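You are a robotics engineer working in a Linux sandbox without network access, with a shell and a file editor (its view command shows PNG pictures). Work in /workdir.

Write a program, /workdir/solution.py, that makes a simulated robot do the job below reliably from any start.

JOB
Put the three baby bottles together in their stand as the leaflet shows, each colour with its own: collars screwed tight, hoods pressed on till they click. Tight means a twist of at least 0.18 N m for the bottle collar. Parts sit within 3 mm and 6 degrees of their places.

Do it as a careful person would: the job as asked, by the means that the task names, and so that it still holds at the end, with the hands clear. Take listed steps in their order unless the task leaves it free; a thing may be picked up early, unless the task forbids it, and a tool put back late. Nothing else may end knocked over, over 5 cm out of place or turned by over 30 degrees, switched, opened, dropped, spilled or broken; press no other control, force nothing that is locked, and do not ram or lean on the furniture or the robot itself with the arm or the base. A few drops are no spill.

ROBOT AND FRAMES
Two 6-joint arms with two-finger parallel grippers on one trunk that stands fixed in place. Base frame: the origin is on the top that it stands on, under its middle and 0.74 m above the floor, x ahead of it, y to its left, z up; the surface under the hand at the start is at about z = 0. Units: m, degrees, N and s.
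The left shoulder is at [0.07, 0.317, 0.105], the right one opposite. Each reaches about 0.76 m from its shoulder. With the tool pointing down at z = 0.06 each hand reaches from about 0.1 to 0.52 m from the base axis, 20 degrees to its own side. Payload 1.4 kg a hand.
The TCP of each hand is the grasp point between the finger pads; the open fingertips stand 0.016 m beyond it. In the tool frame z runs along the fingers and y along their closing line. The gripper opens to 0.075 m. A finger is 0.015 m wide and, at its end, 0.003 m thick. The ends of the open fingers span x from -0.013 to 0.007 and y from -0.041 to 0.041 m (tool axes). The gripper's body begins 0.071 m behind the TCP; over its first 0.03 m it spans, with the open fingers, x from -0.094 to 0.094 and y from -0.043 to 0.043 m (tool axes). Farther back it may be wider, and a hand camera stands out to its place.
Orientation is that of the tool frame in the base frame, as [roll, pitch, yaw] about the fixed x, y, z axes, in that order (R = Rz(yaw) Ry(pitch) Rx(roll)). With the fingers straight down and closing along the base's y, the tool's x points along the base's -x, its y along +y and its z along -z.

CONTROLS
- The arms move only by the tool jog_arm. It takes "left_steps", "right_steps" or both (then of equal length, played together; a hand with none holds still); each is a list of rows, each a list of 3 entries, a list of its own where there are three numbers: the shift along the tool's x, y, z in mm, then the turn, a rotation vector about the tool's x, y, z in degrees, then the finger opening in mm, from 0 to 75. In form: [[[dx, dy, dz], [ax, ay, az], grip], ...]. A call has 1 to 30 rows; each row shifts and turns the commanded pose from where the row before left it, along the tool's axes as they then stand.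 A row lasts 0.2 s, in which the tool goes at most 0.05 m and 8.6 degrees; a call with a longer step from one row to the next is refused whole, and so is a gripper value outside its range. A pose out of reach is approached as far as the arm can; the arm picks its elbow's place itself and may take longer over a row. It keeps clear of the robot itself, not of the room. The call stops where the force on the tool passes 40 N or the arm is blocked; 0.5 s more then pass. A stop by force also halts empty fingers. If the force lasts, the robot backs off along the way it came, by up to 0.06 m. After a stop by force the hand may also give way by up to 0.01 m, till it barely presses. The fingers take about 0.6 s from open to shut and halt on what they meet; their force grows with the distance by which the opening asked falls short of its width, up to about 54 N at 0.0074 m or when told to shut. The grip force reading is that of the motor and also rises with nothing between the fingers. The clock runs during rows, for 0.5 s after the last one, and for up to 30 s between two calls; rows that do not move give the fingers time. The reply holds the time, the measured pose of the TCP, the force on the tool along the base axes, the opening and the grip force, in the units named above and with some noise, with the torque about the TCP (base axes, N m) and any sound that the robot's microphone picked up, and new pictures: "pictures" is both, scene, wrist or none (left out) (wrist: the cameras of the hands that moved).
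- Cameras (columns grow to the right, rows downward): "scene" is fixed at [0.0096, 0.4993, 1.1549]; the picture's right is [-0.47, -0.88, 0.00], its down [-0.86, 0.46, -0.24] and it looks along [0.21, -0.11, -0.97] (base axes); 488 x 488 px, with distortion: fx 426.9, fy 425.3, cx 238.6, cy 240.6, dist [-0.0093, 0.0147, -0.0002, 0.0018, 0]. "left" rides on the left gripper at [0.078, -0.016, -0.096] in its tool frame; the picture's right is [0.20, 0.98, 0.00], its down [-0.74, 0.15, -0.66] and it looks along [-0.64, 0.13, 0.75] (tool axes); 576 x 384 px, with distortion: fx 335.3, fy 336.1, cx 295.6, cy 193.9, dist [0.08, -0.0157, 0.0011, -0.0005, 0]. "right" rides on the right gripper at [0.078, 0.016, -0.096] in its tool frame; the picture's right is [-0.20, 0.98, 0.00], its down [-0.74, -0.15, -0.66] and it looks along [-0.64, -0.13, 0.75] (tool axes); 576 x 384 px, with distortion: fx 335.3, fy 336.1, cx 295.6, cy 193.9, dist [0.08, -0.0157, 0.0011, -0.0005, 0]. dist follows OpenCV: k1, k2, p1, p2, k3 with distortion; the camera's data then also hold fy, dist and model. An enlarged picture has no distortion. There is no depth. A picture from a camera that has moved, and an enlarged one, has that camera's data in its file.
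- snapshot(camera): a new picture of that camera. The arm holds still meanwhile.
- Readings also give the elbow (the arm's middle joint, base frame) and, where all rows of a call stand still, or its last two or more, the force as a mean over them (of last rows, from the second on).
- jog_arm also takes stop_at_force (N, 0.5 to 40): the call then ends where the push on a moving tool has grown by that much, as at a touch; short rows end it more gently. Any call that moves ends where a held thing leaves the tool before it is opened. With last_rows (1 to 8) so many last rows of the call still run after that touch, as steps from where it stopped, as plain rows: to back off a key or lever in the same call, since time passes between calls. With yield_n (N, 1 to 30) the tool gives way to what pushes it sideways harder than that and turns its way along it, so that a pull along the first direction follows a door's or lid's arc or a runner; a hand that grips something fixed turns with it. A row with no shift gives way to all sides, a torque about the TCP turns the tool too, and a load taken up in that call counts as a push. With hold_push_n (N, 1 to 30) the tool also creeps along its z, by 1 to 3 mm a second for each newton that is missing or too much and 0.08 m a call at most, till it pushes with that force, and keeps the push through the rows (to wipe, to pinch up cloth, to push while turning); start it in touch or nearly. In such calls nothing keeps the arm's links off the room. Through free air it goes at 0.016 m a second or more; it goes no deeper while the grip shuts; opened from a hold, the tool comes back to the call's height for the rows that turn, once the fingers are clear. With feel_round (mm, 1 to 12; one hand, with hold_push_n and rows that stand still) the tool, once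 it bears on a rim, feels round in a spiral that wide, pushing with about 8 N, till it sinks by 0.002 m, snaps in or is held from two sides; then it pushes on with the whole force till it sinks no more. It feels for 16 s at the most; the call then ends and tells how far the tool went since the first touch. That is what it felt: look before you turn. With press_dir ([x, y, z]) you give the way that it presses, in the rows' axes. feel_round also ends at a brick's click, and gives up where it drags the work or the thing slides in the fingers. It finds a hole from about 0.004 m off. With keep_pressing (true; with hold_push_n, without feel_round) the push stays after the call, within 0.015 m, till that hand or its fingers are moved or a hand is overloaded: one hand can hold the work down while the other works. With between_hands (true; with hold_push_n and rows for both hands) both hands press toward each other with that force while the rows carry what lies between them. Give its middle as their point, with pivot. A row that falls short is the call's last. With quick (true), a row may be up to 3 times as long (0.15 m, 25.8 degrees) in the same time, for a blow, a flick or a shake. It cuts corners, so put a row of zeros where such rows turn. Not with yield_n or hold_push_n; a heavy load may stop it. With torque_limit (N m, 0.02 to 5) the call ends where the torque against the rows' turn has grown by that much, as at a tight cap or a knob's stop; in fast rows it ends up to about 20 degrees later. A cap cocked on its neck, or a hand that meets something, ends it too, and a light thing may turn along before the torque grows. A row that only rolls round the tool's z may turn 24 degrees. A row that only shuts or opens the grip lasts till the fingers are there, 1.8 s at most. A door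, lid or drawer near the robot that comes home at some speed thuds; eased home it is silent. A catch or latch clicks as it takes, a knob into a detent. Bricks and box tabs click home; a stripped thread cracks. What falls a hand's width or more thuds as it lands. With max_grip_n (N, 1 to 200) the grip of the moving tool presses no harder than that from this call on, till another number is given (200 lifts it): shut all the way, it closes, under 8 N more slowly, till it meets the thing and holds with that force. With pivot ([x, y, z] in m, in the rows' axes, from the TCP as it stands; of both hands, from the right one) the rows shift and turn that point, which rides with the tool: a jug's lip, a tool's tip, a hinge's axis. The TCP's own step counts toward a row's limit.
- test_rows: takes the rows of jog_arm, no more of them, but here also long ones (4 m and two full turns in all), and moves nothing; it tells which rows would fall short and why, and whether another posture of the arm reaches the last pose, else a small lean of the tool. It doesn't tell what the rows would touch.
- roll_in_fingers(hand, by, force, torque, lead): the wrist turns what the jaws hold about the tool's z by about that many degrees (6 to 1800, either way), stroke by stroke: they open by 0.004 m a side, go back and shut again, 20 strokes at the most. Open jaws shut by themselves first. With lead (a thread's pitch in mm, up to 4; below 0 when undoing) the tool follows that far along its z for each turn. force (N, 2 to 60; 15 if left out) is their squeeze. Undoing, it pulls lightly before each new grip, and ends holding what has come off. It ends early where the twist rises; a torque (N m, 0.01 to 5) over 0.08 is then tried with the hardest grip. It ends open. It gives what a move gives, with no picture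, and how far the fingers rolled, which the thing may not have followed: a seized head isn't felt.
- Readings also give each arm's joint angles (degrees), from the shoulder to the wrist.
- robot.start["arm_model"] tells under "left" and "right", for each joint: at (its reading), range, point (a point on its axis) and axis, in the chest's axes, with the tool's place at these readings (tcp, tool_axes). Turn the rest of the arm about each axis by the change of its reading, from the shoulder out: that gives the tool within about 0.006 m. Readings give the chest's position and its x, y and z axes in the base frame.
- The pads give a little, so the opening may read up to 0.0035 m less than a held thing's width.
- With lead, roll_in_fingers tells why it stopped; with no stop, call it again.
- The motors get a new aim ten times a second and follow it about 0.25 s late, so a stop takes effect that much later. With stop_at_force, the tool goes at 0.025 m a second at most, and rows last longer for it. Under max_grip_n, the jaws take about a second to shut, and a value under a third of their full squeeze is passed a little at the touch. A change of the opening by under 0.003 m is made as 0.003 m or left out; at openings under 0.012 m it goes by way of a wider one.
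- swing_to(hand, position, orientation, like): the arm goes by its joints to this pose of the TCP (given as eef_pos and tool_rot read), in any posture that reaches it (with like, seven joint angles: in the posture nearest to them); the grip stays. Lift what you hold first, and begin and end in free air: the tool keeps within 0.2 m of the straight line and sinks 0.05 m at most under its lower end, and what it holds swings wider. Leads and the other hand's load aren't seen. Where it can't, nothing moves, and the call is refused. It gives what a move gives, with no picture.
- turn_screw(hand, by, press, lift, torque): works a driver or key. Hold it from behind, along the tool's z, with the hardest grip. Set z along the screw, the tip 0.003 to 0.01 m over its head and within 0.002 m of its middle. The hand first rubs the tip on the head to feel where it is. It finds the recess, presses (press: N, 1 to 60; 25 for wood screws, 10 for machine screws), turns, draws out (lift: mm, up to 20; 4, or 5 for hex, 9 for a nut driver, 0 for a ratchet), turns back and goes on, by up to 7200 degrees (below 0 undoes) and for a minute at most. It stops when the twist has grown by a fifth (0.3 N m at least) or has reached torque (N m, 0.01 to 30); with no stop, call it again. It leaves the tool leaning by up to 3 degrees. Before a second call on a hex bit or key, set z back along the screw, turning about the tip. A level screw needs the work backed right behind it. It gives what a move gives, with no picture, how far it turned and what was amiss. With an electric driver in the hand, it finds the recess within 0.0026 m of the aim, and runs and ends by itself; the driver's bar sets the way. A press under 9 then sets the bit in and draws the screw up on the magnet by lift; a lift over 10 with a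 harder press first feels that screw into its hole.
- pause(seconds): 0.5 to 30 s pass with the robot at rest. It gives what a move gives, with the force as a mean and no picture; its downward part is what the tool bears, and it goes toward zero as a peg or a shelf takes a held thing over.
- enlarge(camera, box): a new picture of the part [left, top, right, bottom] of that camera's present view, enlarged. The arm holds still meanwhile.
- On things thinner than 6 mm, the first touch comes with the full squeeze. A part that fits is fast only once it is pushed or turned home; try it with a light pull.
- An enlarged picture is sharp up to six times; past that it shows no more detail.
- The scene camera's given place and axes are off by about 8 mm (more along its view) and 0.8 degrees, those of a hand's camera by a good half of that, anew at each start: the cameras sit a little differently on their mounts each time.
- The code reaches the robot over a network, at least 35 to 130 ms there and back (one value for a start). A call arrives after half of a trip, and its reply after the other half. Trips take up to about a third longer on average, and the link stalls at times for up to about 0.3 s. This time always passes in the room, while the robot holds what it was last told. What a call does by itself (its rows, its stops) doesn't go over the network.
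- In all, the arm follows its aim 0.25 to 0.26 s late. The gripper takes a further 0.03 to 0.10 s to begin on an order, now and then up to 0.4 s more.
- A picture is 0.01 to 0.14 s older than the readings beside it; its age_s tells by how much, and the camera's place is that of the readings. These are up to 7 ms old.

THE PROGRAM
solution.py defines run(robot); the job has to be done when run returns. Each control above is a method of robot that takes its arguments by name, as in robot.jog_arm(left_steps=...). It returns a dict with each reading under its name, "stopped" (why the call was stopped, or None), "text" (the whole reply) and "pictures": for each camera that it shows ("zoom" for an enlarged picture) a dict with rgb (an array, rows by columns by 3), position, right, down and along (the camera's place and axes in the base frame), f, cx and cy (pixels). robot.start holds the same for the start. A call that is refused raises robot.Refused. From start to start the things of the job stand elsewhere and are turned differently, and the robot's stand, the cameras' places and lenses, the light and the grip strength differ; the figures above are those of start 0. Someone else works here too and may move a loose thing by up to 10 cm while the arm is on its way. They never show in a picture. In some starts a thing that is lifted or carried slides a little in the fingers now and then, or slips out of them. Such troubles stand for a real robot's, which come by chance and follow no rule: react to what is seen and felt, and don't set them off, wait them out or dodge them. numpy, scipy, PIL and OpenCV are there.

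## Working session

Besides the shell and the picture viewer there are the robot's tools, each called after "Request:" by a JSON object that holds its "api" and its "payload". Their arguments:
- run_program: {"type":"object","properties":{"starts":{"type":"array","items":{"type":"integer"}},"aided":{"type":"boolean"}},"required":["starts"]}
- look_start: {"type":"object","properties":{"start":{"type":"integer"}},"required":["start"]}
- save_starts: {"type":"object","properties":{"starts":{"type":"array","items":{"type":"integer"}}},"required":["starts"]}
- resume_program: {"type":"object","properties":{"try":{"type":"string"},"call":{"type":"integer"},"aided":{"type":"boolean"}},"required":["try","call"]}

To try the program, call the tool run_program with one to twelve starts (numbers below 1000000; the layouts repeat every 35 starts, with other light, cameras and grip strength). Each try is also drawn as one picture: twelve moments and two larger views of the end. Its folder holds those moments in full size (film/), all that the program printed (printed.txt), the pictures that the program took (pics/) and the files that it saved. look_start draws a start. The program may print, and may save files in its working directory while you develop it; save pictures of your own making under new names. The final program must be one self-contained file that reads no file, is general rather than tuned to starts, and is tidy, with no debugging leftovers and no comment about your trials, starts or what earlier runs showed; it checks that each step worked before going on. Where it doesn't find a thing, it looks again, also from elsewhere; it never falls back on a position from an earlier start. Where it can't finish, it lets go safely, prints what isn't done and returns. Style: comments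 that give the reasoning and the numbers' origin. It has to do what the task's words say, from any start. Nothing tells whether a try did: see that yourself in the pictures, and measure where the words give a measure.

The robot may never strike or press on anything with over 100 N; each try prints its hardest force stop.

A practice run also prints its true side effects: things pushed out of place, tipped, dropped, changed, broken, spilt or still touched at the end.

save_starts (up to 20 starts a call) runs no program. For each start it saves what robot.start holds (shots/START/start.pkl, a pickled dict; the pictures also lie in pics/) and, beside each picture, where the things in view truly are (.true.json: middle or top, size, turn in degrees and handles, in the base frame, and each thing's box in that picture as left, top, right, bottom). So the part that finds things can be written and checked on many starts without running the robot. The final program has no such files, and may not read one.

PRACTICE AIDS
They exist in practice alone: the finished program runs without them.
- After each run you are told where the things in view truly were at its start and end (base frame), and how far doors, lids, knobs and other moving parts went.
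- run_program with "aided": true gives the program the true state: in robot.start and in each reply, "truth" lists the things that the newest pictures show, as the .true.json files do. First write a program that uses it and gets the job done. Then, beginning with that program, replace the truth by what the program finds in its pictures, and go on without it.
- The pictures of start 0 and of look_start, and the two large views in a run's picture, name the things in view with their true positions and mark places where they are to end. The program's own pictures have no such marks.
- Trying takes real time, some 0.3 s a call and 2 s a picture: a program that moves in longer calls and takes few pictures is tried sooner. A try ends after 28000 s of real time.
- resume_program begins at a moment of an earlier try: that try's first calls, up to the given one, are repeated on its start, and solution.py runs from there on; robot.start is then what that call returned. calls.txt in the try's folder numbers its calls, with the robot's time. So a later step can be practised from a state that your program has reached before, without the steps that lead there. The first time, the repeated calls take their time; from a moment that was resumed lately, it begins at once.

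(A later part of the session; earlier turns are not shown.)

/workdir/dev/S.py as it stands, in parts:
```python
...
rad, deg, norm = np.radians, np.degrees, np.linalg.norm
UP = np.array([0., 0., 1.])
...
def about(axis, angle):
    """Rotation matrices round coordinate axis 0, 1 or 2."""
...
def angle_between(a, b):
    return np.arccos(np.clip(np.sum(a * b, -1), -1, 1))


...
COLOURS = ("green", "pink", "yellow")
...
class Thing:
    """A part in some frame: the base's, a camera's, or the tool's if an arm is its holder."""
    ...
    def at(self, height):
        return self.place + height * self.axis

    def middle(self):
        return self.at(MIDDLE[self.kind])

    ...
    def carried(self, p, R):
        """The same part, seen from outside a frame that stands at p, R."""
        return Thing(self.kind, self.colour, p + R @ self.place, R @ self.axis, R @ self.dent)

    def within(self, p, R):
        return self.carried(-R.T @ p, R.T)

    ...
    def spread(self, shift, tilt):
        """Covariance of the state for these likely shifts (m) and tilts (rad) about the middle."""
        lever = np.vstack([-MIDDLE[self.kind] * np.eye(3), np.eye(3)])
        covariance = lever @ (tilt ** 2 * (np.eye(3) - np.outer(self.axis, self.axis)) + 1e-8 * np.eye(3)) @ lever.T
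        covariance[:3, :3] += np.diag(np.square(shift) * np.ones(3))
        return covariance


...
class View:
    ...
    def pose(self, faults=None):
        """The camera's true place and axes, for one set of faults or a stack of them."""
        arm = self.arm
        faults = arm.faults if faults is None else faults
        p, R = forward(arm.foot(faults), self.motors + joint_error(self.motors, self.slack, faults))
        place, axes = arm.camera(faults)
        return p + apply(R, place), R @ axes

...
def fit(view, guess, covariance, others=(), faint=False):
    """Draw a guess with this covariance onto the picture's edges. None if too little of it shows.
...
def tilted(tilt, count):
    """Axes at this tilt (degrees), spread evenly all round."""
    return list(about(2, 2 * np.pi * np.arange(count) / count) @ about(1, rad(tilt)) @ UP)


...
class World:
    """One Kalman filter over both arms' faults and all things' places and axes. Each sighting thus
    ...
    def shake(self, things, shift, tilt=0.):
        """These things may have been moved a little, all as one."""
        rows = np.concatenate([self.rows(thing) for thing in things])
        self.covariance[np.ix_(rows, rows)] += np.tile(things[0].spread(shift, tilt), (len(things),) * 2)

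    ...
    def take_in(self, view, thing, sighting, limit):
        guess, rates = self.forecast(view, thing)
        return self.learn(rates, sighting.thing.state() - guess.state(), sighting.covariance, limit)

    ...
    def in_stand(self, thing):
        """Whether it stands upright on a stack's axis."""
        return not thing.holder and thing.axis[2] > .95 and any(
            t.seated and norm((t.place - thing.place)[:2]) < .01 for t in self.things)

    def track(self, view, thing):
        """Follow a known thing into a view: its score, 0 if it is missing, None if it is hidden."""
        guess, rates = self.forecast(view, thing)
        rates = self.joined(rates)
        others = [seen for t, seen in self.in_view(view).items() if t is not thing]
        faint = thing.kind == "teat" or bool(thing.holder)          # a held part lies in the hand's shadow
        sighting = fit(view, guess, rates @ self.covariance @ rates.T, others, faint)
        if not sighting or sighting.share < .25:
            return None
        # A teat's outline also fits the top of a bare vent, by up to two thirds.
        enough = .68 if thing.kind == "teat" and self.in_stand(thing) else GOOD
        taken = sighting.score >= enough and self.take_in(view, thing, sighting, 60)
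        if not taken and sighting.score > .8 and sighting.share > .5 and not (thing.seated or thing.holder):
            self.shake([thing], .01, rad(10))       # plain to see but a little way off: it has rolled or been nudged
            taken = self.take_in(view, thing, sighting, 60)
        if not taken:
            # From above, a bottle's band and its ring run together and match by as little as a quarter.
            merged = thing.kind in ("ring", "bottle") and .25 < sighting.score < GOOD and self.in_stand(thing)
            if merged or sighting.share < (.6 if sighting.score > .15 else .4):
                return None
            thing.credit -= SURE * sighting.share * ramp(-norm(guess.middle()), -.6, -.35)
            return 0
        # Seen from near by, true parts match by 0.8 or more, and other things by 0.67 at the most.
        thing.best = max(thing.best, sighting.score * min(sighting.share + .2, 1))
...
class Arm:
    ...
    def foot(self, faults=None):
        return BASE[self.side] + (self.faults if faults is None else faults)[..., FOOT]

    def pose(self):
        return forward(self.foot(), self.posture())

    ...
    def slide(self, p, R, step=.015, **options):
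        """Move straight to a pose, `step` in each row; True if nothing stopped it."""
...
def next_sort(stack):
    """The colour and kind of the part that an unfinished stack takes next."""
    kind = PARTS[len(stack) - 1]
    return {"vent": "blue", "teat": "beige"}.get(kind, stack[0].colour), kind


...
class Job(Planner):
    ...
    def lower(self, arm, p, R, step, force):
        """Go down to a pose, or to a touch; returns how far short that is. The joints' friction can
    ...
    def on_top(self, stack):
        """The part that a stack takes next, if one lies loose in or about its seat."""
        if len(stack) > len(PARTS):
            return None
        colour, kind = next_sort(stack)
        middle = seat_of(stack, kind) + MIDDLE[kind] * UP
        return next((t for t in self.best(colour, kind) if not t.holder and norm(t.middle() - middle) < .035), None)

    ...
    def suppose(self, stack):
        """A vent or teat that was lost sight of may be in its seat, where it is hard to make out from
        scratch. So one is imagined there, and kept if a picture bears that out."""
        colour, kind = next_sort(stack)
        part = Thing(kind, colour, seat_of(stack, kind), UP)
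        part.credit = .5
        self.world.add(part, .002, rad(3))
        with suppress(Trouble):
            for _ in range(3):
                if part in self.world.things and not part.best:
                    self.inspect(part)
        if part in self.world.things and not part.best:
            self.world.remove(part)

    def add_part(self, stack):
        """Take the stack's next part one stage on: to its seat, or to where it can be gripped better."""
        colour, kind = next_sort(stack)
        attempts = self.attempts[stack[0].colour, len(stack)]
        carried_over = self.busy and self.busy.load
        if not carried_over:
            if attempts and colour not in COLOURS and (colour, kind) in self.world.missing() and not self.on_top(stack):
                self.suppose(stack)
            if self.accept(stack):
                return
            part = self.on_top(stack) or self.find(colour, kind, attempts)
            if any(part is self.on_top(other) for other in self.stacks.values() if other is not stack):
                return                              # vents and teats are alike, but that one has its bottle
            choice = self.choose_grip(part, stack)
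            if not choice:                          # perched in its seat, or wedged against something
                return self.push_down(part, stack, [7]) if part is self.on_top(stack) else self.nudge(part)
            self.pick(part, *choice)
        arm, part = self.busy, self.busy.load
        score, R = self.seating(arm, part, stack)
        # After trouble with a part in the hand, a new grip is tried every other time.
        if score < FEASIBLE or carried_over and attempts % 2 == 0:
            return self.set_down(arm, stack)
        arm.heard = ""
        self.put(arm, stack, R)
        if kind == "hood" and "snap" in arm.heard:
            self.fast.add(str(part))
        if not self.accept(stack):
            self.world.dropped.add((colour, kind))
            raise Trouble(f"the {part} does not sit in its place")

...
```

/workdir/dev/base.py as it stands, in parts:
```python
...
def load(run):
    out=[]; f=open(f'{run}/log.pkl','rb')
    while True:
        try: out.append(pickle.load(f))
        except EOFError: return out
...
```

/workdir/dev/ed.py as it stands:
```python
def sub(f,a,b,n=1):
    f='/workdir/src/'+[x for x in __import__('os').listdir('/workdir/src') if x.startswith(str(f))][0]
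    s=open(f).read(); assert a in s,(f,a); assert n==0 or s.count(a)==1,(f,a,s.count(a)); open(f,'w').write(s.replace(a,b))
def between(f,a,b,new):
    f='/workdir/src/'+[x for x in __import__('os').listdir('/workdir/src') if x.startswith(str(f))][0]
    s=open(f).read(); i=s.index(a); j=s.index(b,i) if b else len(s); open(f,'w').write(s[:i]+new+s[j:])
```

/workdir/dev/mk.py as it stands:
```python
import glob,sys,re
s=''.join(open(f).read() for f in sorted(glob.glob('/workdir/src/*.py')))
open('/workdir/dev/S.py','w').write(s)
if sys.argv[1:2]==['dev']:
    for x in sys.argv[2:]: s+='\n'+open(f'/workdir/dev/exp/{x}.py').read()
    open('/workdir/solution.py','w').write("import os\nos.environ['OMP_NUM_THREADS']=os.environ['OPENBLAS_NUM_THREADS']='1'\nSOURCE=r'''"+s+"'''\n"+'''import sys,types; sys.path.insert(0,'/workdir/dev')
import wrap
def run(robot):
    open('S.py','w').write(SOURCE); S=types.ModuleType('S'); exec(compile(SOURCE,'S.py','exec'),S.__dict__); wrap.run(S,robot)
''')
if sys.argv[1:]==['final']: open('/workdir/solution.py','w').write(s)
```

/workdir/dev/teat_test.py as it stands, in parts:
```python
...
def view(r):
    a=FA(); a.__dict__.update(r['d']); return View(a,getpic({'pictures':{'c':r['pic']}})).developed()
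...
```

```bash
cd /workdir; cp old/solution_run038.py solution.py; cat src/20_sight.py
```

```text
# ------------------------------------------------------------------------------ pictures
# Colours are told by their tint, log(R/G) and log(B/G), taken against that of the wooden top, so
# that neither the light nor a camera's cast matters. Of the tint's two parts, `cold` runs from
# pink to green and `deep` from blue over grey and wood to yellow.

GRIPPER_ROW = 335                                   # from this row on the hand sees its own body


def tint(rgb):
    light = np.log(rgb + 4)
    return light[..., [0, 2]] - light[..., 1:2]


def blur(image, width):
    return cv2.GaussianBlur(image.astype(np.float32), (0, 0), width)


def sample(image, at):
    at = at.astype(np.float32)
    return cv2.remap(image, at[..., 0], at[..., 1], cv2.INTER_LINEAR, borderMode=cv2.BORDER_REPLICATE)


def wood_tint(views):
    """The commonest of the brownish tints."""
    pixels = np.concatenate([blur(view.rgb, 1.5)[::3, ::3].reshape(-1, 3) for view in views])
    counts, reds, blues = np.histogram2d(*tint(pixels[pixels[:, 1] > 50]).T, 120, [[0, .6], [-.8, -.2]])
    i, j = np.unravel_index(blur(counts, 4).argmax(), counts.shape)
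    return np.float32([reds[i] + .0025, blues[j] + .0025])


def undistorted(picture):
    """The picture as a plain pinhole camera would take it, and which of its pixels are real."""
    lens = np.array([[picture["f"], 0, picture["cx"]], [0, picture["fy"], picture["cy"]], [0, 0, 1]])
    plain = lens.copy()
    plain[1, 1] = picture["f"]
    maps = cv2.initUndistortRectifyMap(lens, np.array(picture["dist"], float), None, plain,
                                       picture["rgb"].shape[1::-1], cv2.CV_32FC1)
    real = cv2.remap(np.ones(maps[0].shape, np.uint8), *maps, cv2.INTER_NEAREST)
    real[GRIPPER_ROW:] = 0
    return (cv2.remap(picture["rgb"], *maps, cv2.INTER_CUBIC, borderMode=cv2.BORDER_REPLICATE),
            cv2.erode(real, np.ones((7, 7)), borderValue=0))


class View:
    """A hand camera's picture, with the arm's readings at that moment."""

    def __init__(self, arm, picture):
        self.arm, self.motors, self.slack, self.opening = arm, arm.motors, arm.slack.copy(), arm.opening
        self.f, self.centre = picture["f"], np.array([picture["cx"], picture["cy"]])
        self.rgb, self.real = undistorted(picture)

    def developed(self):
        """A copy that also tells how much each pixel looks like each of the parts' colours."""
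        view = copy(self)
        view.develop()
        return view

    def develop(self):
        self.image = blur(self.rgb, .7)
        red, blue = np.moveaxis(tint(self.image) - self.arm.wood, -1, 0)
        self.cold, self.deep = cold, deep = -.87 * red - .48 * blue, .48 * red - .87 * blue
        self.fingers = self.finger_mask()
        lit = ramp(self.image.max(2), 18, 35)
        # A teat is only 0.02 to 0.05 colder than the wood and the boards, so their level is taken locally.
        smooth, level = blur(cold, 1.8), np.zeros((96, 144), np.float32)
        small, usable = smooth[::4, ::4], ((self.image[..., 1] > 50) & ~self.fingers)[::4, ::4]
        for band in (.03, .02, .012, .012):
            plain = usable & (small - level < band) & (level - small < .02 + band / 3)
            level = blur(small * plain, 8) / (blur(plain, 8) + 1e-3)
        above = smooth - cv2.resize(level, cold.shape[::-1])
        self.likeness = {name: (lit * like).astype(np.float32) for name, like in {
            "green": ramp(cold - .6 * np.maximum(deep, 0), .1, .45) * ramp(deep, -.6, -.45),
            "pink": ramp(-cold, .08, .32),
            "yellow": ramp(deep, .2, .6) * ramp(cold, .03, .15),
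            "blue": ramp(-deep, .38, .58) * ramp(cold, 0, .05) * ramp(-cold, -.45, -.3),
            "beige": ramp(above, .005, .024) * ramp(-above, -.14, -.09) * ramp(deep, -.24, -.14)
            * ramp(-deep, -.4, -.28)}.items()}

    def finger_mask(self):
        place, axes = self.arm.camera()
        mask = np.zeros_like(self.real)
        for flip in ([1, 1, 1], [1, -1, 1]):
            for piece in FINGER_PIECES:
                corners = self.pixel(((piece.points + [0, self.opening / 2, 0]) * flip - place) @ axes)
                cv2.fillConvexPoly(mask, cv2.convexHull(corners.round().astype(np.int32)), 1)
        return cv2.dilate(mask, np.ones((7, 7))) >= self.real

    def pose(self, faults=None):
        """The camera's true place and axes, for one set of faults or a stack of them."""
        arm = self.arm
        faults = arm.faults if faults is None else faults
        p, R = forward(arm.foot(faults), self.motors + joint_error(self.motors, self.slack, faults))
        place, axes = arm.camera(faults)
        return p + apply(R, place), R @ axes

    def pixel(self, points):
        return points[..., :2] / np.maximum(points[..., 2:], .01) * self.f + self.centre

    def ray(self, pixels):
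        return np.concatenate([(pixels - self.centre) / self.f, np.ones(pixels.shape[:-1] + (1,))], -1)

    def covers(self, pixels):
        return sample(self.real, pixels[None])[0] > 0

    def hidden(self, points):
        place, axes = self.arm.camera()
        return behind_fingers(place, points @ axes.T + place, self.opening)


# ------------------------------------------------------------------------------ fitting a part to a picture
# Here things are given in the camera's frame. A part's edges are of three sorts: its RIM against
# the background, a CREASE between two of its faces, and a printed LINE.

RIM, CREASE, LINE = range(3)
GOOD = .5                                           # share of edges that must match; true fits get 0.7 to 1
Edges = namedtuple("Edges", "points pixels normals lengths sorts share")
Sighting = namedtuple("Sighting", "thing covariance score share")


def cast(thing, rays, outlines=OUTLINE):
    """Depth at which each ray meets the part's skin from outside (inf if not), and which piece of it."""
    inward = np.linalg.inv(thing.axes())
    (ox, oy, oz), (dx, dy, dz) = -inward @ thing.place, inward @ rays.T
    outline = np.array(outlines[thing.kind])[..., None] / 1000
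    (r0, h0), (r1, h1) = outline[:-1].swapaxes(0, 1), outline[1:].swapaxes(0, 1)
    h1 = np.where(h0 == h1, h0 + 1e-5, h1)          # a flat face is a very blunt cone
    slope = (r1 - r0) / (h1 - h0)
    apex = r0 + slope * (oz - h0)
    a, b = dx * dx + dy * dy - (slope * dz) ** 2, ox * dx + oy * dy - apex * slope * dz
    with np.errstate(all="ignore"):
        t = (-b - np.sign(h1 - h0) * np.sqrt(b * b - a * (ox * ox + oy * oy - apex * apex))) / a
        h = oz + t * dz
        t = np.where(((h - h0) * (h - h1) <= 0) & (t > 0), t, np.inf)
    return t.min(0), t.argmin(0)


def edges_of(view, thing, others):
    """Points on the edges that the part shows, past the fingers and the other things."""
    axes = thing.axes()
    eye, outline = np.linalg.solve(axes, -thing.place), np.array(OUTLINE[thing.kind]) / 1000
    printed = np.array(PRINTED.get(thing.kind, [])).reshape(-1, 2) / 1000
    points, strokes = [], []                        # each point stands for a short stroke of its edge
    for r, h in [*np.unique(outline[outline[:, 0] > 0], axis=0), *printed]:
        count = int(r / .0005) + 6
        x, y = np.cos(np.arange(count) * 2 * np.pi / count), np.sin(np.arange(count) * 2 * np.pi / count)
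        if thing.kind == "bottle":                  # its far side is too pale through the plastic
            x, y = np.array([x, y])[:, x * eye[0] + y * eye[1] > r]
        points.append(np.c_[r * x, r * y, h + 0 * x])
        strokes.append(np.c_[-y, x, 0 * x] * 2 * np.pi * r / count)
    sorts = np.repeat([RIM] * (len(points) - len(printed)) + [LINE] * len(printed), [len(p) for p in points])
    for (r0, h0), (r1, h1) in zip(outline, outline[1:]):
        grazing = (r0 + (r1 - r0) / (h1 - h0 + 1e-9) * (eye[2] - h0)) / (np.hypot(*eye[:2]) + 1e-9)
        count = int(np.hypot(r1 - r0, h1 - h0) / .0025) + 1
        for side in (1, -1) if abs(grazing) < 1 else ():
            out = about(2, np.arctan2(eye[1], eye[0]) + side * np.arccos(grazing))[:, 0]
            stroke = ((r1 - r0) * out + (h1 - h0) * UP) / count
            points.append(r0 * out + h0 * UP + (np.arange(count)[:, None] + .5) * stroke)
            strokes.append(np.tile(stroke, (count, 1)))
    points, strokes = thing.place + np.concatenate(points) @ axes.T, np.concatenate(strokes) @ axes.T
    sorts = np.r_[sorts, np.full(len(points) - len(sorts), RIM)]
    if not len(points):
        return Edges(*[np.zeros(0)] * 5, 0)
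    pixels = view.pixel(points)
    along = view.pixel(points + strokes / 2) - view.pixel(points - strokes / 2)
    lengths, normals, depth = norm(along, axis=1), unit(along[:, ::-1] * [1, -1]), points[:, 2]

    # A ray just on either side of each point tells what sort of edge it lies on, if any.
    aside = normals * np.maximum(.3, .00012 * view.f / depth)[:, None]
    reach, piece = (x.reshape(2, -1) for x in cast(thing, view.ray(np.r_[pixels - aside, pixels + aside])))
    hit, faces = np.isfinite(reach), unit(np.diff(outline, axis=0))
    normals[hit[1] & ~hit[0]] *= -1
    front = reach.min(0) > depth - .004
    rim = (hit[0] != hit[1]) & front & (sorts == RIM)
    crease = hit.all(0) & front & (reach.min(0) < depth + .004) & (sorts == RIM)
    crease &= ((faces[piece[0]] * faces[piece[1]]).sum(1) < .8) | (reach.max(0) > depth + .01)
    sorts[crease] = CREASE
    whole = lengths[rim].sum() + 1e-9
    if thing.kind == "bottle":                      # end on, hardly anything of it shows
        whole /= max(ramp(np.hypot(*unit(eye - MIDDLE["bottle"] * UP)[:2]), .2, .5), .01)
    keep = (rim | crease | (sorts == LINE) & ~hit.any(0)) & view.covers(pixels) & (depth > .02)
    keep[keep] = ~view.hidden(points[keep])
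    for other in others:
        if keep.any() and angle_between(unit(other.middle()), unit(thing.middle())) < (
                .075 / norm(other.middle()) + .065 / norm(thing.middle())):
            at = np.nonzero(keep)[0]
            beyond = cast(other, view.ray(pixels[at] + 3 * normals[at]))[0]
            keep[at] = cast(other, view.ray(pixels[at] - 2 * normals[at]), COVER)[0] > depth[at] - .002
            if other.colour == thing.colour:
                sorts[at[np.isfinite(beyond) & (sorts[at] == RIM)]] = CREASE
    share = lengths[rim & keep].sum() / whole
    return Edges(points[keep], pixels[keep], normals[keep], lengths[keep], sorts[keep], share)


def edge_evidence(view, edges, colour, span, faint):
    """Along each edge point's normal: where the picture has edges, and how well they suit."""
    steps = np.arange(-span - 3, span + 3.1, .5)
    across, sorts = edges.normals[:, None, ::-1] * [1, -1], edges.sorts[:, None]
    at = edges.pixels[:, None] + steps[:, None] * edges.normals[:, None]

    def profile(image):
        return (sample(image, at - 1.5 * across) + sample(image, at) + sample(image, at + 1.5 * across)) / 3

    rgb, like = profile(view.image), profile(view.likeness[colour])
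    change = norm(rgb[:, 7:-5] - rgb[:, 5:-7], axis=2)
    contrast = change / (rgb[:, 6:-6].mean(2) + 25)
    inside, outside = like[:, 1:-11], like[:, 11:-1]
    # A teat's edge against wood has a third of the contrast of the coloured parts' edges.
    sharp = np.minimum(contrast / (.06 if colour == "beige" else .18), 1) * .8 + .2 * np.minimum(2 * contrast, 1)
    suits = np.where(sorts == RIM, np.maximum(inside - outside, np.maximum(.1 * inside, .45 * faint)) * sharp,
                     .6 * np.maximum(np.minimum(inside, outside), .6 * faint) * np.minimum(contrast / .2, 1))
    if (sorts == LINE).any():
        ink = profile({"yellow": .6 * view.deep + .4 * view.cold, "green": view.cold, "pink": -view.cold}[colour])
        ridge = ink[:, 6:-6] - np.maximum(ink[:, 1:-11], ink[:, 11:-1])
        suits = np.where(sorts == LINE, .8 * ramp(ridge, .01, .08), suits)
        change = np.where(sorts == LINE, ink[:, 6:-6], change)
    before, here, after = change[:, :-2], change[:, 1:-1], change[:, 2:]
    between = .25 * np.clip((before - after) / np.minimum(before - 2 * here + after, -1e-9), -1, 1)
    return steps[7:-7] + between, suits[:, 1:-1] * ((here >= after) & (here > before))


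def edge_rates(view, edges, thing):
    """How far each edge point moves along its normal per change of the thing's state."""
    points, normals = edges.points, edges.normals
    pull = np.c_[normals, -(normals * points[:, :2]).sum(1) / points[:, 2]] * view.f / points[:, 2:]
    return np.c_[pull, np.cross(np.cross(points - thing.place, pull), thing.axis)]


def best_shift(view, edges, colour, reach, faint):
    """The shift in the picture that puts the most of the part's colour just inside its rim."""
    rim = np.nonzero(edges.sorts == RIM)[0][::2]
    step = max(1.5, reach / 12)
    grid = np.stack(np.meshgrid(*2 * [np.arange(-12, 13) * step]), -1).reshape(-1, 1, 2)
    grid = grid[norm(grid[:, 0], axis=1) <= reach]

    def sides(image, wide):
        return [sample(image, edges.pixels[rim] + grid + way * wide * edges.normals[rim]) for way in (-1, 1)]

    gain = sum(np.subtract(*sides(view.likeness[colour], wide)) for wide in (1 + step / 2, 2 + 1.5 * step))
    if faint:
        inside, outside = sides(view.image, .5 + step / 2)
        gain += 2 * ramp(norm(inside - outside, axis=2) / (inside.mean(2) + 25), .03, .15)
    return grid[np.argmax(gain @ edges.lengths[rim] * (1 - .3 * (norm(grid[:, 0], axis=1) / reach) ** 2)), 0]


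def fit(view, guess, covariance, others=(), faint=False):
    """Draw a guess with this covariance onto the picture's edges. None if too little of it shows.
    For a part whose tint is `faint`, any edge counts for something."""
    thing = guess.carried(np.zeros(3), np.eye(3))
    scale = view.f / max(thing.middle()[2], .03)
    belief = np.linalg.inv(4 * covariance + guess.spread(.003, rad(4)))
    for stage, span in enumerate((0, 7, 5, 3.5, 2.5)):
        edges = edges_of(view, thing, others)
        if (edges.sorts == RIM).sum() < 8:
            return None
        rates = edge_rates(view, edges, thing)
        if stage == 0:
            doubt = np.sqrt(np.einsum("ij,jk,ik->i", rates, covariance, rates)[edges.sorts == RIM].mean())
            thing.place += np.r_[best_shift(view, edges, thing.colour, np.clip(3 * doubt, 4, 50), faint) / scale, 0]
            continue
        span *= max(1, scale / 1800)
        offsets, suits = edge_evidence(view, edges, thing.colour, round(span), faint)
        change = np.zeros(6)
        # Each point is drawn to the edges near it, and "near" narrows from round to round.
        for near in span * np.array([.6, .4, .3, .22]):
            off = offsets - (rates @ change)[:, None]
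            pulls = suits * np.exp(-.5 * (off / near) ** 2)
            total = pulls.sum(1) + .15
            weights = np.minimum(edges.lengths, 4) / 12 / total / near ** 2      # one independent value in 12 px
            information = rates.T @ (rates * (weights * pulls.sum(1))[:, None]) + belief
            change = np.linalg.solve(information, rates.T @ (weights * (pulls * offsets).sum(1))
                                     + belief @ (guess.state() - thing.state()))
        thing.nudge(change)
    matched = (np.minimum(2 * suits, 1) * (abs(off) < 1 + .0003 * scale)).max(1)
    counts = edges.lengths * np.array([1, .15, .3])[edges.sorts]
    # The outlines and the lens are good to about 0.2 mm across the view and 0.6 % along it;
    # the width of squeezed rubber tells little of its distance.
    floor = thing.spread(.0002 + .25 / scale, rad(.8))
    floor[:3, :3] += np.outer(thing.middle(), thing.middle()) * (.006 + .03 * thing.dent.any()) ** 2
    floor[3:, 3:] += np.outer(thing.axis, thing.axis)
    return Sighting(thing, np.linalg.inv(information) + floor, matched @ counts / counts.sum(), edges.share)


def silhouette(view, thing, step=2):
    """A grid of pixels round the part, and which of them it covers."""
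    middle = thing.middle()
    reach = {"vent": .068, "teat": .033}.get(thing.kind, .042) * view.f * norm(middle) / middle[2] ** 2
    ticks = np.arange(-reach, reach, max(step, reach / 22))
    grid = view.pixel(middle) + np.stack(np.meshgrid(ticks, ticks), -1)
    return grid, np.isfinite(cast(thing, view.ray(grid.reshape(-1, 2)))[0]).reshape(grid.shape[:2])


def tilted(tilt, count):
    """Axes at this tilt (degrees), spread evenly all round."""
    return list(about(2, 2 * np.pi * np.arange(count) / count) @ about(1, rad(tilt)) @ UP)


def resting_axes(kind, dropped):
    """The ways in which a part may lie about: upright, with one side up on a board's edge, on its
    side, or on its head."""
    axes = [UP] + tilted(18, 6 * (kind in ("teat", "collar", "hood")))
    if kind in ("bottle", "vent") or dropped and kind != "ring":
        axes += tilted(LYING.get(kind, 90), 16)
    return axes + [-UP] * (dropped and kind in ("vent", "collar", "hood"))


def any_axes(kind):
    """Axes some 25 degrees apart, for a part that has caught on something in its fall."""
    tilts = np.arange(0, 91 if kind == "bottle" else 181, 22.5)     # a bottle's band is the same both ways
    return [axis for tilt in tilts for axis in tilted(tilt, max(round(16 * np.sin(rad(tilt))), 1))]


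def apparent_size(view, thing):
    grid, covered = silhouette(view, thing)
    return covered.sum() * (grid[0, 1, 0] - grid[0, 0, 0]) ** 2


def overlap(view, thing, patch, centre=None):
    """Common share of a patch and a part's silhouette; given the patch's centre, the part is
    first moved onto it."""
    grid, covered = silhouette(view, thing)
    size, area = covered.sum() * (grid[0, 1, 0] - grid[0, 0, 0]) ** 2, patch.sum()
    if not .22 * size < area < 2.5 * size:
        return 0
    if centre is not None:
        shift = centre - grid[covered].mean(0)
        grid, thing.place = grid + shift, thing.place + np.r_[shift * thing.middle()[2] / view.f, 0]
    common = sample(patch, grid)[covered].mean() * size
    return common / (size + area - common)


def evenness(view, thing):
    """Over a teat the tint varies by under 0.02; over print and patterned cloth, by 0.03 and more."""
    grid, covered = silhouette(view, thing)
    covered &= sample(np.uint8(view.fingers), grid) == 0
    return ramp(-sample(view.cold, grid)[covered].std(), -.05, -.02) if covered.any() else 0


def identify(view, patch, centre, colour, known, dropped):
    """The sighting that best accounts for a coloured patch, if any does."""
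    (p, R), merit, best = view.pose(), 0, None
    ray = R @ view.ray(centre)
    spot = p - ray * p[2] / min(ray[2], -1e-3)
    faint = colour == "beige"                       # on wood, only a teat's lit side has a tint of its own
    # Parts lie on the table. If none fits well there, a dropped one may have caught on something.
    cases = [(kind, False) for kind in KINDS[colour] if norm(spot - p) < .6 and -.1 < spot[0] < .8]
    cases += [(kind, True) for kind, _ in cases if (colour, kind) in dropped]
    for kind, caught in cases:
        if caught and merit > .8:
            break
        guesses = []
        for axis in any_axes(kind) if caught else resting_axes(kind, (colour, kind) in dropped):
            thing = Thing(kind, colour, np.zeros(3), axis)
            thing.place[2] = BOARD / 2 - thing.lowest()[2]
            way = ray * (thing.middle()[2] - p[2]) / ray[2]
            thing.place += p + way - thing.middle()
            if caught:                              # as near as the patch's size says, up to a stack's height
                nearer = 1 - np.sqrt(apparent_size(view, thing.within(p, R)) / patch.sum())
                thing.place -= way * np.clip(nearer, 0, min(.14 / abs(way[2]), .7))
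            thing = thing.within(p, R)
            guesses.append((overlap(view, thing, patch, centre) + .1 * (axis[2] > .99 and not caught), thing))
        for common, thing in sorted(guesses, key=lambda guess: -guess[0])[:4 + 2 * caught]:
            spread = thing.spread(np.array([.003, .003, .012]), rad(8))
            sighting = common > (.25 if faint else .35) and fit(view, thing, spread, known, faint)
            if sighting and sighting.share > .6:
                common = overlap(view, sighting.thing, patch)
                common = common ** .3 * evenness(view, sighting.thing) if faint else common ** .5
                if sighting.score * common - .1 * caught > merit:
                    merit, best = sighting.score * common - .1 * caught, sighting
    return best if merit > GOOD else None


def discover(view, known, wanted, dropped):
    """Sightings of parts in the coloured patches that the known things do not account for."""
    found = []
    for colour in sorted({colour for colour, _ in wanted}):
        # A teat's patch is ragged, and streaks in the wood are as pale as it, though narrow.
        smooth, narrow, levels = (2.5, 7, (.55, .28)) if colour == "beige" else (1, 2, (.5,))
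        like = blur(view.likeness[colour], smooth) * ~view.fingers
        for level in levels:
            for thing in known + [sighting.thing for sighting in found]:
                if thing.colour == colour:
                    grid, covered = silhouette(view, thing)
                    for x, y in grid[covered]:
                        cv2.circle(like, (round(x), round(y)), int(grid[0, 1, 0] - grid[0, 0, 0]) + 3, 0, -1)
            patches = cv2.morphologyEx(np.uint8(like > level), cv2.MORPH_OPEN, np.ones((narrow, narrow)))
            _, labels, boxes, centres = cv2.connectedComponentsWithStats(patches)
            sightings = [identify(view, np.float32(labels == i), centres[i], colour, known, dropped)
                         for i in np.nonzero(boxes[:, cv2.CC_STAT_AREA] > 150)[0] if i]
            found += [sighting for sighting in sightings if sighting and (colour, sighting.thing.kind) in wanted]
    return found


def mount_misfit(views):
    """The fingers are the one dark thing that stays put in all of an arm's pictures. Returns a
    function of the faults: how far (px) their modelled outline lies from that dark patch's."""
    view = views[0]
    grey = np.percentile([v.rgb.mean(2) for v in views], 70, axis=0).astype(np.float32)
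    low, high = cv2.erode(grey, np.ones((7, 7))), cv2.dilate(grey, np.ones((7, 7)))
    dark = np.uint8(np.where(high > 1.7 * low, 2 * grey < low + high, grey < .55 * np.median(grey[:100])))
    dark = cv2.morphologyEx(dark, cv2.MORPH_CLOSE, np.ones((5, 5)))
    outside = blur(cv2.distanceTransform(1 - dark, cv2.DIST_L2, 0) - cv2.distanceTransform(dark, cv2.DIST_L2, 0), 1)
    z = np.r_[16, 16, np.arange(14, -40, -4)]
    x0, x1, y0, y1 = (np.interp(-z, -FINGER[:, 0], FINGER[:, i]) for i in (1, 2, 3, 4))
    ridges = np.r_[np.c_[x0, y0, z], np.c_[x1, y1, z]] / 1000 + [0, view.opening / 2, 0]
    ridges = np.r_[ridges, ridges * [1, -1, 1]]

    def misfit(faults):
        place, axes = view.arm.camera(faults)
        pixels = view.pixel((ridges - place) @ axes)
        distances = map_coordinates(outside, pixels.T[::-1], order=1, mode="nearest")
        return distances * ramp(GRIPPER_ROW - pixels[:, 1], 0, 20)

    return misfit
```

```bash
cd /workdir; python3 - <<'EOF'
import sys; sys.path.insert(0,'dev')
from ed import *
sub('30', '''    def track(self, view, thing):
''', '''    def askew(self, view, thing, others):
        """The best sighting of a part that was taken to be in its seat, but may hang crooked over it. Its
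        rim is then caught on one side, and it leans by some 25 degrees about a point 13 mm below its foot."""
        guesses = [Thing(thing.kind, thing.colour, thing.at(-.01) + .013 * axis, axis).within(*view.pose())
                   for axis in tilted(25, 8)]
        sightings = [fit(view, guess, guess.spread(.003, rad(8)), others, thing.kind == "teat") for guess in guesses]
        return max(filter(None, sightings), key=lambda sighting: sighting.score * (sighting.share > .5), default=None)

    def track(self, view, thing):
''')
sub('30', '''        if not taken and sighting.score > .8 and sighting.share > .5 and not (thing.seated or thing.holder):
            self.shake([thing], .01, rad(10))       # plain to see but a little way off: it has rolled or been nudged
            taken = self.take_in(view, thing, sighting, 60)
''', '''        if not (taken or thing.seated or thing.holder):
            perched = sighting.score <= .8 and thing.kind in ("teat", "collar", "hood") and self.in_stand(thing)
            other = self.askew(view, thing, others) if perched else sighting
            if other and other.score > .8 and other.share > .5:
                self.shake([thing], .01, rad(20 if perched else 10))     # plain to see, but it has tipped or rolled
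                sighting, taken = other, self.take_in(view, thing, other, 60)
''')
sub('60', '''        """A vent or teat that was lost sight of may be in its seat, where it is hard to make out from
        scratch.''', '''        """A part that was lost sight of may be in or over its seat, where it is hard to make out from
        scratch.''')
sub('60', '''            if attempts and colour not in COLOURS and (colour, kind)''', '''            if attempts and kind != "bottle" and (colour, kind)''')
EOF
cat > dev/exp/askew.py <<'EOF'
# teats, collars and hoods are let go off their seats' middle on purpose
_put=Job.put; _rng=np.random.default_rng(); _n=Counter(); _ask=World.askew; _sup=Job.suppose
_times={(k,c):int(_rng.choice(v)) for c in COLOURS for k,v in (('teat',[0,0,1]),('collar',[0,1,1]),('hood',[1,2]))}
def put_(self,arm,stack,R):
    key=arm.load.kind,stack[0].colour
    if _n[key]>=_times.get(key,0): return _put(self,arm,stack,R)
    def low(arm,p,R,step,force):
        _n[key]+=1
        d=about(2,_rng.uniform(0,6.3))[:,0]*_rng.uniform(*{'teat':(.005,.009),'collar':(.003,.006),'hood':(.005,.009)}[key[0]])
        print('ASKEW',key,(d*1000).round(1))
        arm.slide(arm.pose()[0]+d,R,.004)
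        Job.lower(self,arm,p+d+(.004 if key[0]!='collar' else .014)*UP,R,step,4)
        return 0
    self.lower=low
    try: return _put(self,arm,stack,R)
    finally: del self.lower
def ask_(self,view,thing,others):
    s=_ask(self,view,thing,others)
    if s:
        t=s.thing.carried(*view.pose())
        print('HYP',thing,'score %.2f share %.2f tilt %.0f'%(s.score,s.share,deg(angle_between(t.axis,UP))),(1000*(t.middle()-thing.middle())).round(0))
    return s
def sup_(self,stack):
    _sup(self,stack); t=self.on_top(stack)
    print('SUPPOSE',next_sort(stack),stack[0].colour,'->',t and '%.2f'%t.best)
Job.put=put_; World.askew=ask_; Job.suppose=sup_
_os=Job.open_steps
def _open(self):
    s=_os(self)
    return [] if self.arms[0].robot.n>1700 else s
Job.open_steps=_open
EOF
python3 dev/mk.py dev askew; python3 -m py_compile dev/S.py solution.py; awk 'length>120{print FILENAME": "FNR": "length}' dev/S.py; cat dev/wrap.py; df -h /workdir | tail -1
```

```text
"dev wrapper: logs calls, sightings and truth comparisons"
import os,sys,time,traceback,pickle,builtins
import numpy as np
from base import Log
HALF=dict(bottle=.055,vent=.0415,teat=.0185,collar=.0135,hood=.0235,ring=.0115)
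def plain(t): return (t.kind,t.colour,t.place.copy(),t.axis.copy(),t.dent.copy())
def instrument(S,r,out,looks):
    np.set_printoptions(precision=2,suppress=True,linewidth=220)
    import cv2; cv2.setNumThreads(1)
    G={}
    def w(*a): out.write(f'[{r.n} {r.last["time_s"]:.0f}s] '+' '.join(map(str,a))+'\n'); out.flush()
    def pr(*a):
        w(*a)
        if str(a[0]).startswith(('trouble','given','not done')):
            G['troubles']=G.get('troubles',0)+1
            if G['troubles']<3 and str(a[0]).startswith('trouble'): builtins.print(r.n,str(a[0])[9:90])
    S.print=pr
    def truth(t):
        p=t.carried(*t.holder.pose()) if t.holder else t; c=p.at(HALF[t.kind])
        o=[x for x in r.last.get('truth',[]) if x['name'].split()[-1]==t.kind]
        if not o: return ''
        x=min(o,key=lambda x:S.norm(x['centre']-c)); e=(c-x['centre'])*1000
        return f' e({e[0]:.1f},{e[1]:.1f},{e[2]:.1f}) t{S.deg(np.arccos(p.axis[2])):.0f}/{x.get("tilt",0)}' if S.norm(e)<60 else ''
    fit=S.fit; track=S.World.track; study=S.World.study
    def fit_(view,guess,cov,others=(),*a):
        s=fit(view,guess,cov,others,*a); G.setdefault('fits',[]).append((guess,s,others)); G.setdefault('covs',[]).append(cov); return s
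    def track_(self,view,thing):
        G['fits']=[]; G['covs']=[]; s=track(self,view,thing); G['seen'].append((thing,s,*G['fits'][0])); g,f,o=G['fits'][0]
        G['rec'].append(dict(guess=plain(g),cov=G['covs'][0],fit=f and plain(f.thing),score=f and f.score,share=f and f.share,others=[plain(x) for x in o],res=s,held=bool(thing.holder),seated=thing.seated)); return s
    def study_(self,view,*a):
        G['seen']=[]; G['rec']=[]; before=list(self.things); shown=study(self,view,*a); f=sys._getframe(1); names=[]
        while f and len(names)<4 and f.f_code.co_name not in('assemble','run'): names.append(f.f_code.co_name); f=f.f_back
        w('  look',view.arm.side[0],view.n if view.n!=r.n else '','<'.join([x for x in names[1:] if x not in('g','add_part')][:2]),' '.join(f'{t.colour[0]}{t.kind[0]}{"*"*bool(t.holder)}{s.score*100:.0f}/{s.share*10:.0f}{"" if sc else "!" if sc==0 else "?"}'+(truth(t) if (t.holder or t is G.get("part") or t is G.get("top")) and t in self.things else '') for t,sc,g,s,o in G['seen'] if s and s.share>.25),
          *[f'+{t}{t.middle()}' for t in self.things if t not in before],*[f'-{t}' for t in before if t not in self.things])
        a=view.arm; pickle.dump(dict(n=view.n,side=a.side,faults=a.faults,mount=a.mount,wood=a.wood,motors=view.motors,slack=view.slack,opening=view.opening,rec=G['rec'],where=names[1:],things=[(plain(t),t.holder and t.holder.side,t.seated,t.credit) for t in self.things]),looks); looks.flush()
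        return shown
    vi=S.View.__init__
    def vi_(self,*a): vi(self,*a); self.n=r.n
    S.View.__init__=vi_
    play=S.Arm.play
    def play_(self,aims,*a,**k):
        aims=list(aims); rec=dict(side=self.side,n=r.n+1,aim0=self.aim.copy(),m0=self.motors.copy(),aims=np.array(aims),k=k,by=sys._getframe(1).f_code.co_name,rest=k.get('rest',2))
        x=play(self,aims,*a,**k); rec.update(aim1=self.aim.copy(),m1=self.motors.copy(),ok=x,F=self.reading('ft_force')); pickle.dump(rec,plays); plays.flush()
        if 'torque_limit' in k: w('  turn F',rec['F'],'T',self.reading('ft_torque'),'STOP'*('torque' in self.halt) or self.halt[:60],self.heard[-40:])
        if rec['by']=='push_down' and k.get('rest')==3: w('  press F',rec['F'],self.halt[:60],self.heard[-40:])
        return x
    S.Arm.play=play_; plays=open(os.path.dirname(os.path.abspath(looks.name))+'/plays.pkl','wb')
    route=S.route
    def route_(arm,q1,room,*a):
        t=time.process_time(); ok=False
        try: x=route(arm,q1,room,*a); ok=x; return x
        finally:
            t=time.process_time()-t
            if not ok or len(ok)>1: pickle.dump(dict(n=r.n,side=arm.side,q0=arm.posture(),q1=q1,foot=arm.foot(),balls=arm.balls(),faults=arm.faults,room=room.__dict__,way=ok,t=t),open('routes.pkl','ab'))
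    S.route=route_
    S.fit=fit_; S.World.track=track_; S.World.study=study_
    def trace(name,fn):
        f=getattr(S.Job,name)
        def g(self,*a,**k):
            t=time.process_time(); G['job']=self; fn(self,a,None); x=f(self,*a,**k); fn(self,a,(x,time.process_time()-t)); return x
        setattr(S.Job,name,g)
    def cg(s,a,x):
        G['part']=a[0]; G['top']=a[1][-1]
        if x and x[0]: (arm,grip,R,sp),t=x; len(a)>2 or w("grip"+" SNUG"*(sp<.01),a[0],a[0].middle(),'axis',a[0].axis,arm.side,'lean',round(S.lean_of(grip)),'h',round(1000*S.height_of(grip)),'q',S.deg(S.inverse(arm.foot(),*S.tool_for(grip,a[0].place,a[0].axis,R))).round(),f'{t:.1f}s')
    trace('choose_grip',cg)
    trace('choose_push',lambda s,a,x: x and w('nudge',a[0],a[0].middle(),'axis',a[0].axis,x[0][0].side,'from',x[0][2],'to',x[0][3],'z',x[0][1][:,2],f'{x[1]:.1f}s'))
    trace('push_down',lambda s,a,x: x or a[0].seated or w('tap',a[0]))
    trace('back_out',lambda s,a,x: w('back_out',a[0].pose()[0]))
    trace('put',lambda s,a,x: x or w('put',a[0].load,'lean',round(S.lean_of(a[0].load)),'open',a[0].opening,'q',S.deg(S.inverse(a[0].foot(),*S.tool_for(a[0].load,S.seat_of(a[1],a[0].load.kind),S.UP,a[2]))).round()))
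    trace('set_down',lambda s,a,x: x or w('set_down',a[0].load))
    def lg(s,a,x):
        if not x: p,R=a[0].pose(); l=a[0].load; w('let_go off',(p+R@l.place-a[1])*1000,'F',a[0].reading('ft_force'),(a[0].reply['stopped'] or '')[:50])
    trace('let_go',lg)
    def st(s,a,x):
        t=G['part']=s.on_top(a[0])
        if x and t: base=S.base_of(a[0],t.kind); w('sits',bool(x[0]),(t.middle()-base.at(S.HANDLING[t.kind].seat+S.MIDDLE[t.kind]))*1000,'tilt',round(S.deg(np.arccos(t.axis[2])),1))
        elif x: w('sits: gone')
    trace('sitting',st)
    trace('review',lambda s,a,x: w('review',a[0][-1],'done' if x else '',a[0][0].place))
    def cs(s,a,x):
        G['part']=a[0][-1]
        if x: w('stroke',x[0][0].side,round(S.lean_of(x[0][1])),S.deg(x[0][2]))
    trace('choose_stroke',cs)
    trace('survey',lambda s,a,x: x and w('survey',f'{x[1]:.0f}s cpu','leaflet',np.array(s.leaflet),'pegs',np.array(s.pegs).ravel(),'missing',s.world.missing(),len(s.world.things)))
    trace('survey',lambda s,a,x: x and pickle.dump(dict(means=[np.float16(s.table.mean(i)) for i in range(3)],leaflet=s.leaflet,pegs=s.pegs,things=[plain(t) for t in s.world.things]),open('table.pkl','wb')))
    return G
def run(S,robot):
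    r=Log(robot); t0=time.time(); out=open('trace.txt','w'); G=instrument(S,r,out,open('looks.pkl','wb'))
    try: S.run(r)
    except Exception: traceback.print_exc(file=out); traceback.print_exc(limit=-3,file=sys.stdout)
    import resource; j=G.get('job'); print('END',j and [j.stage(s) for s in j.stacks.values()],'MB',resource.getrusage(0).ru_maxrss//1024,'troubles',G.get('troubles',0),'calls',r.n,'robot',round(r.last['time_s']),'wall',round(time.time()-t0),'cpu',round(time.process_time()))
/dev/vda        252G  4.5G   77G   6% /
```

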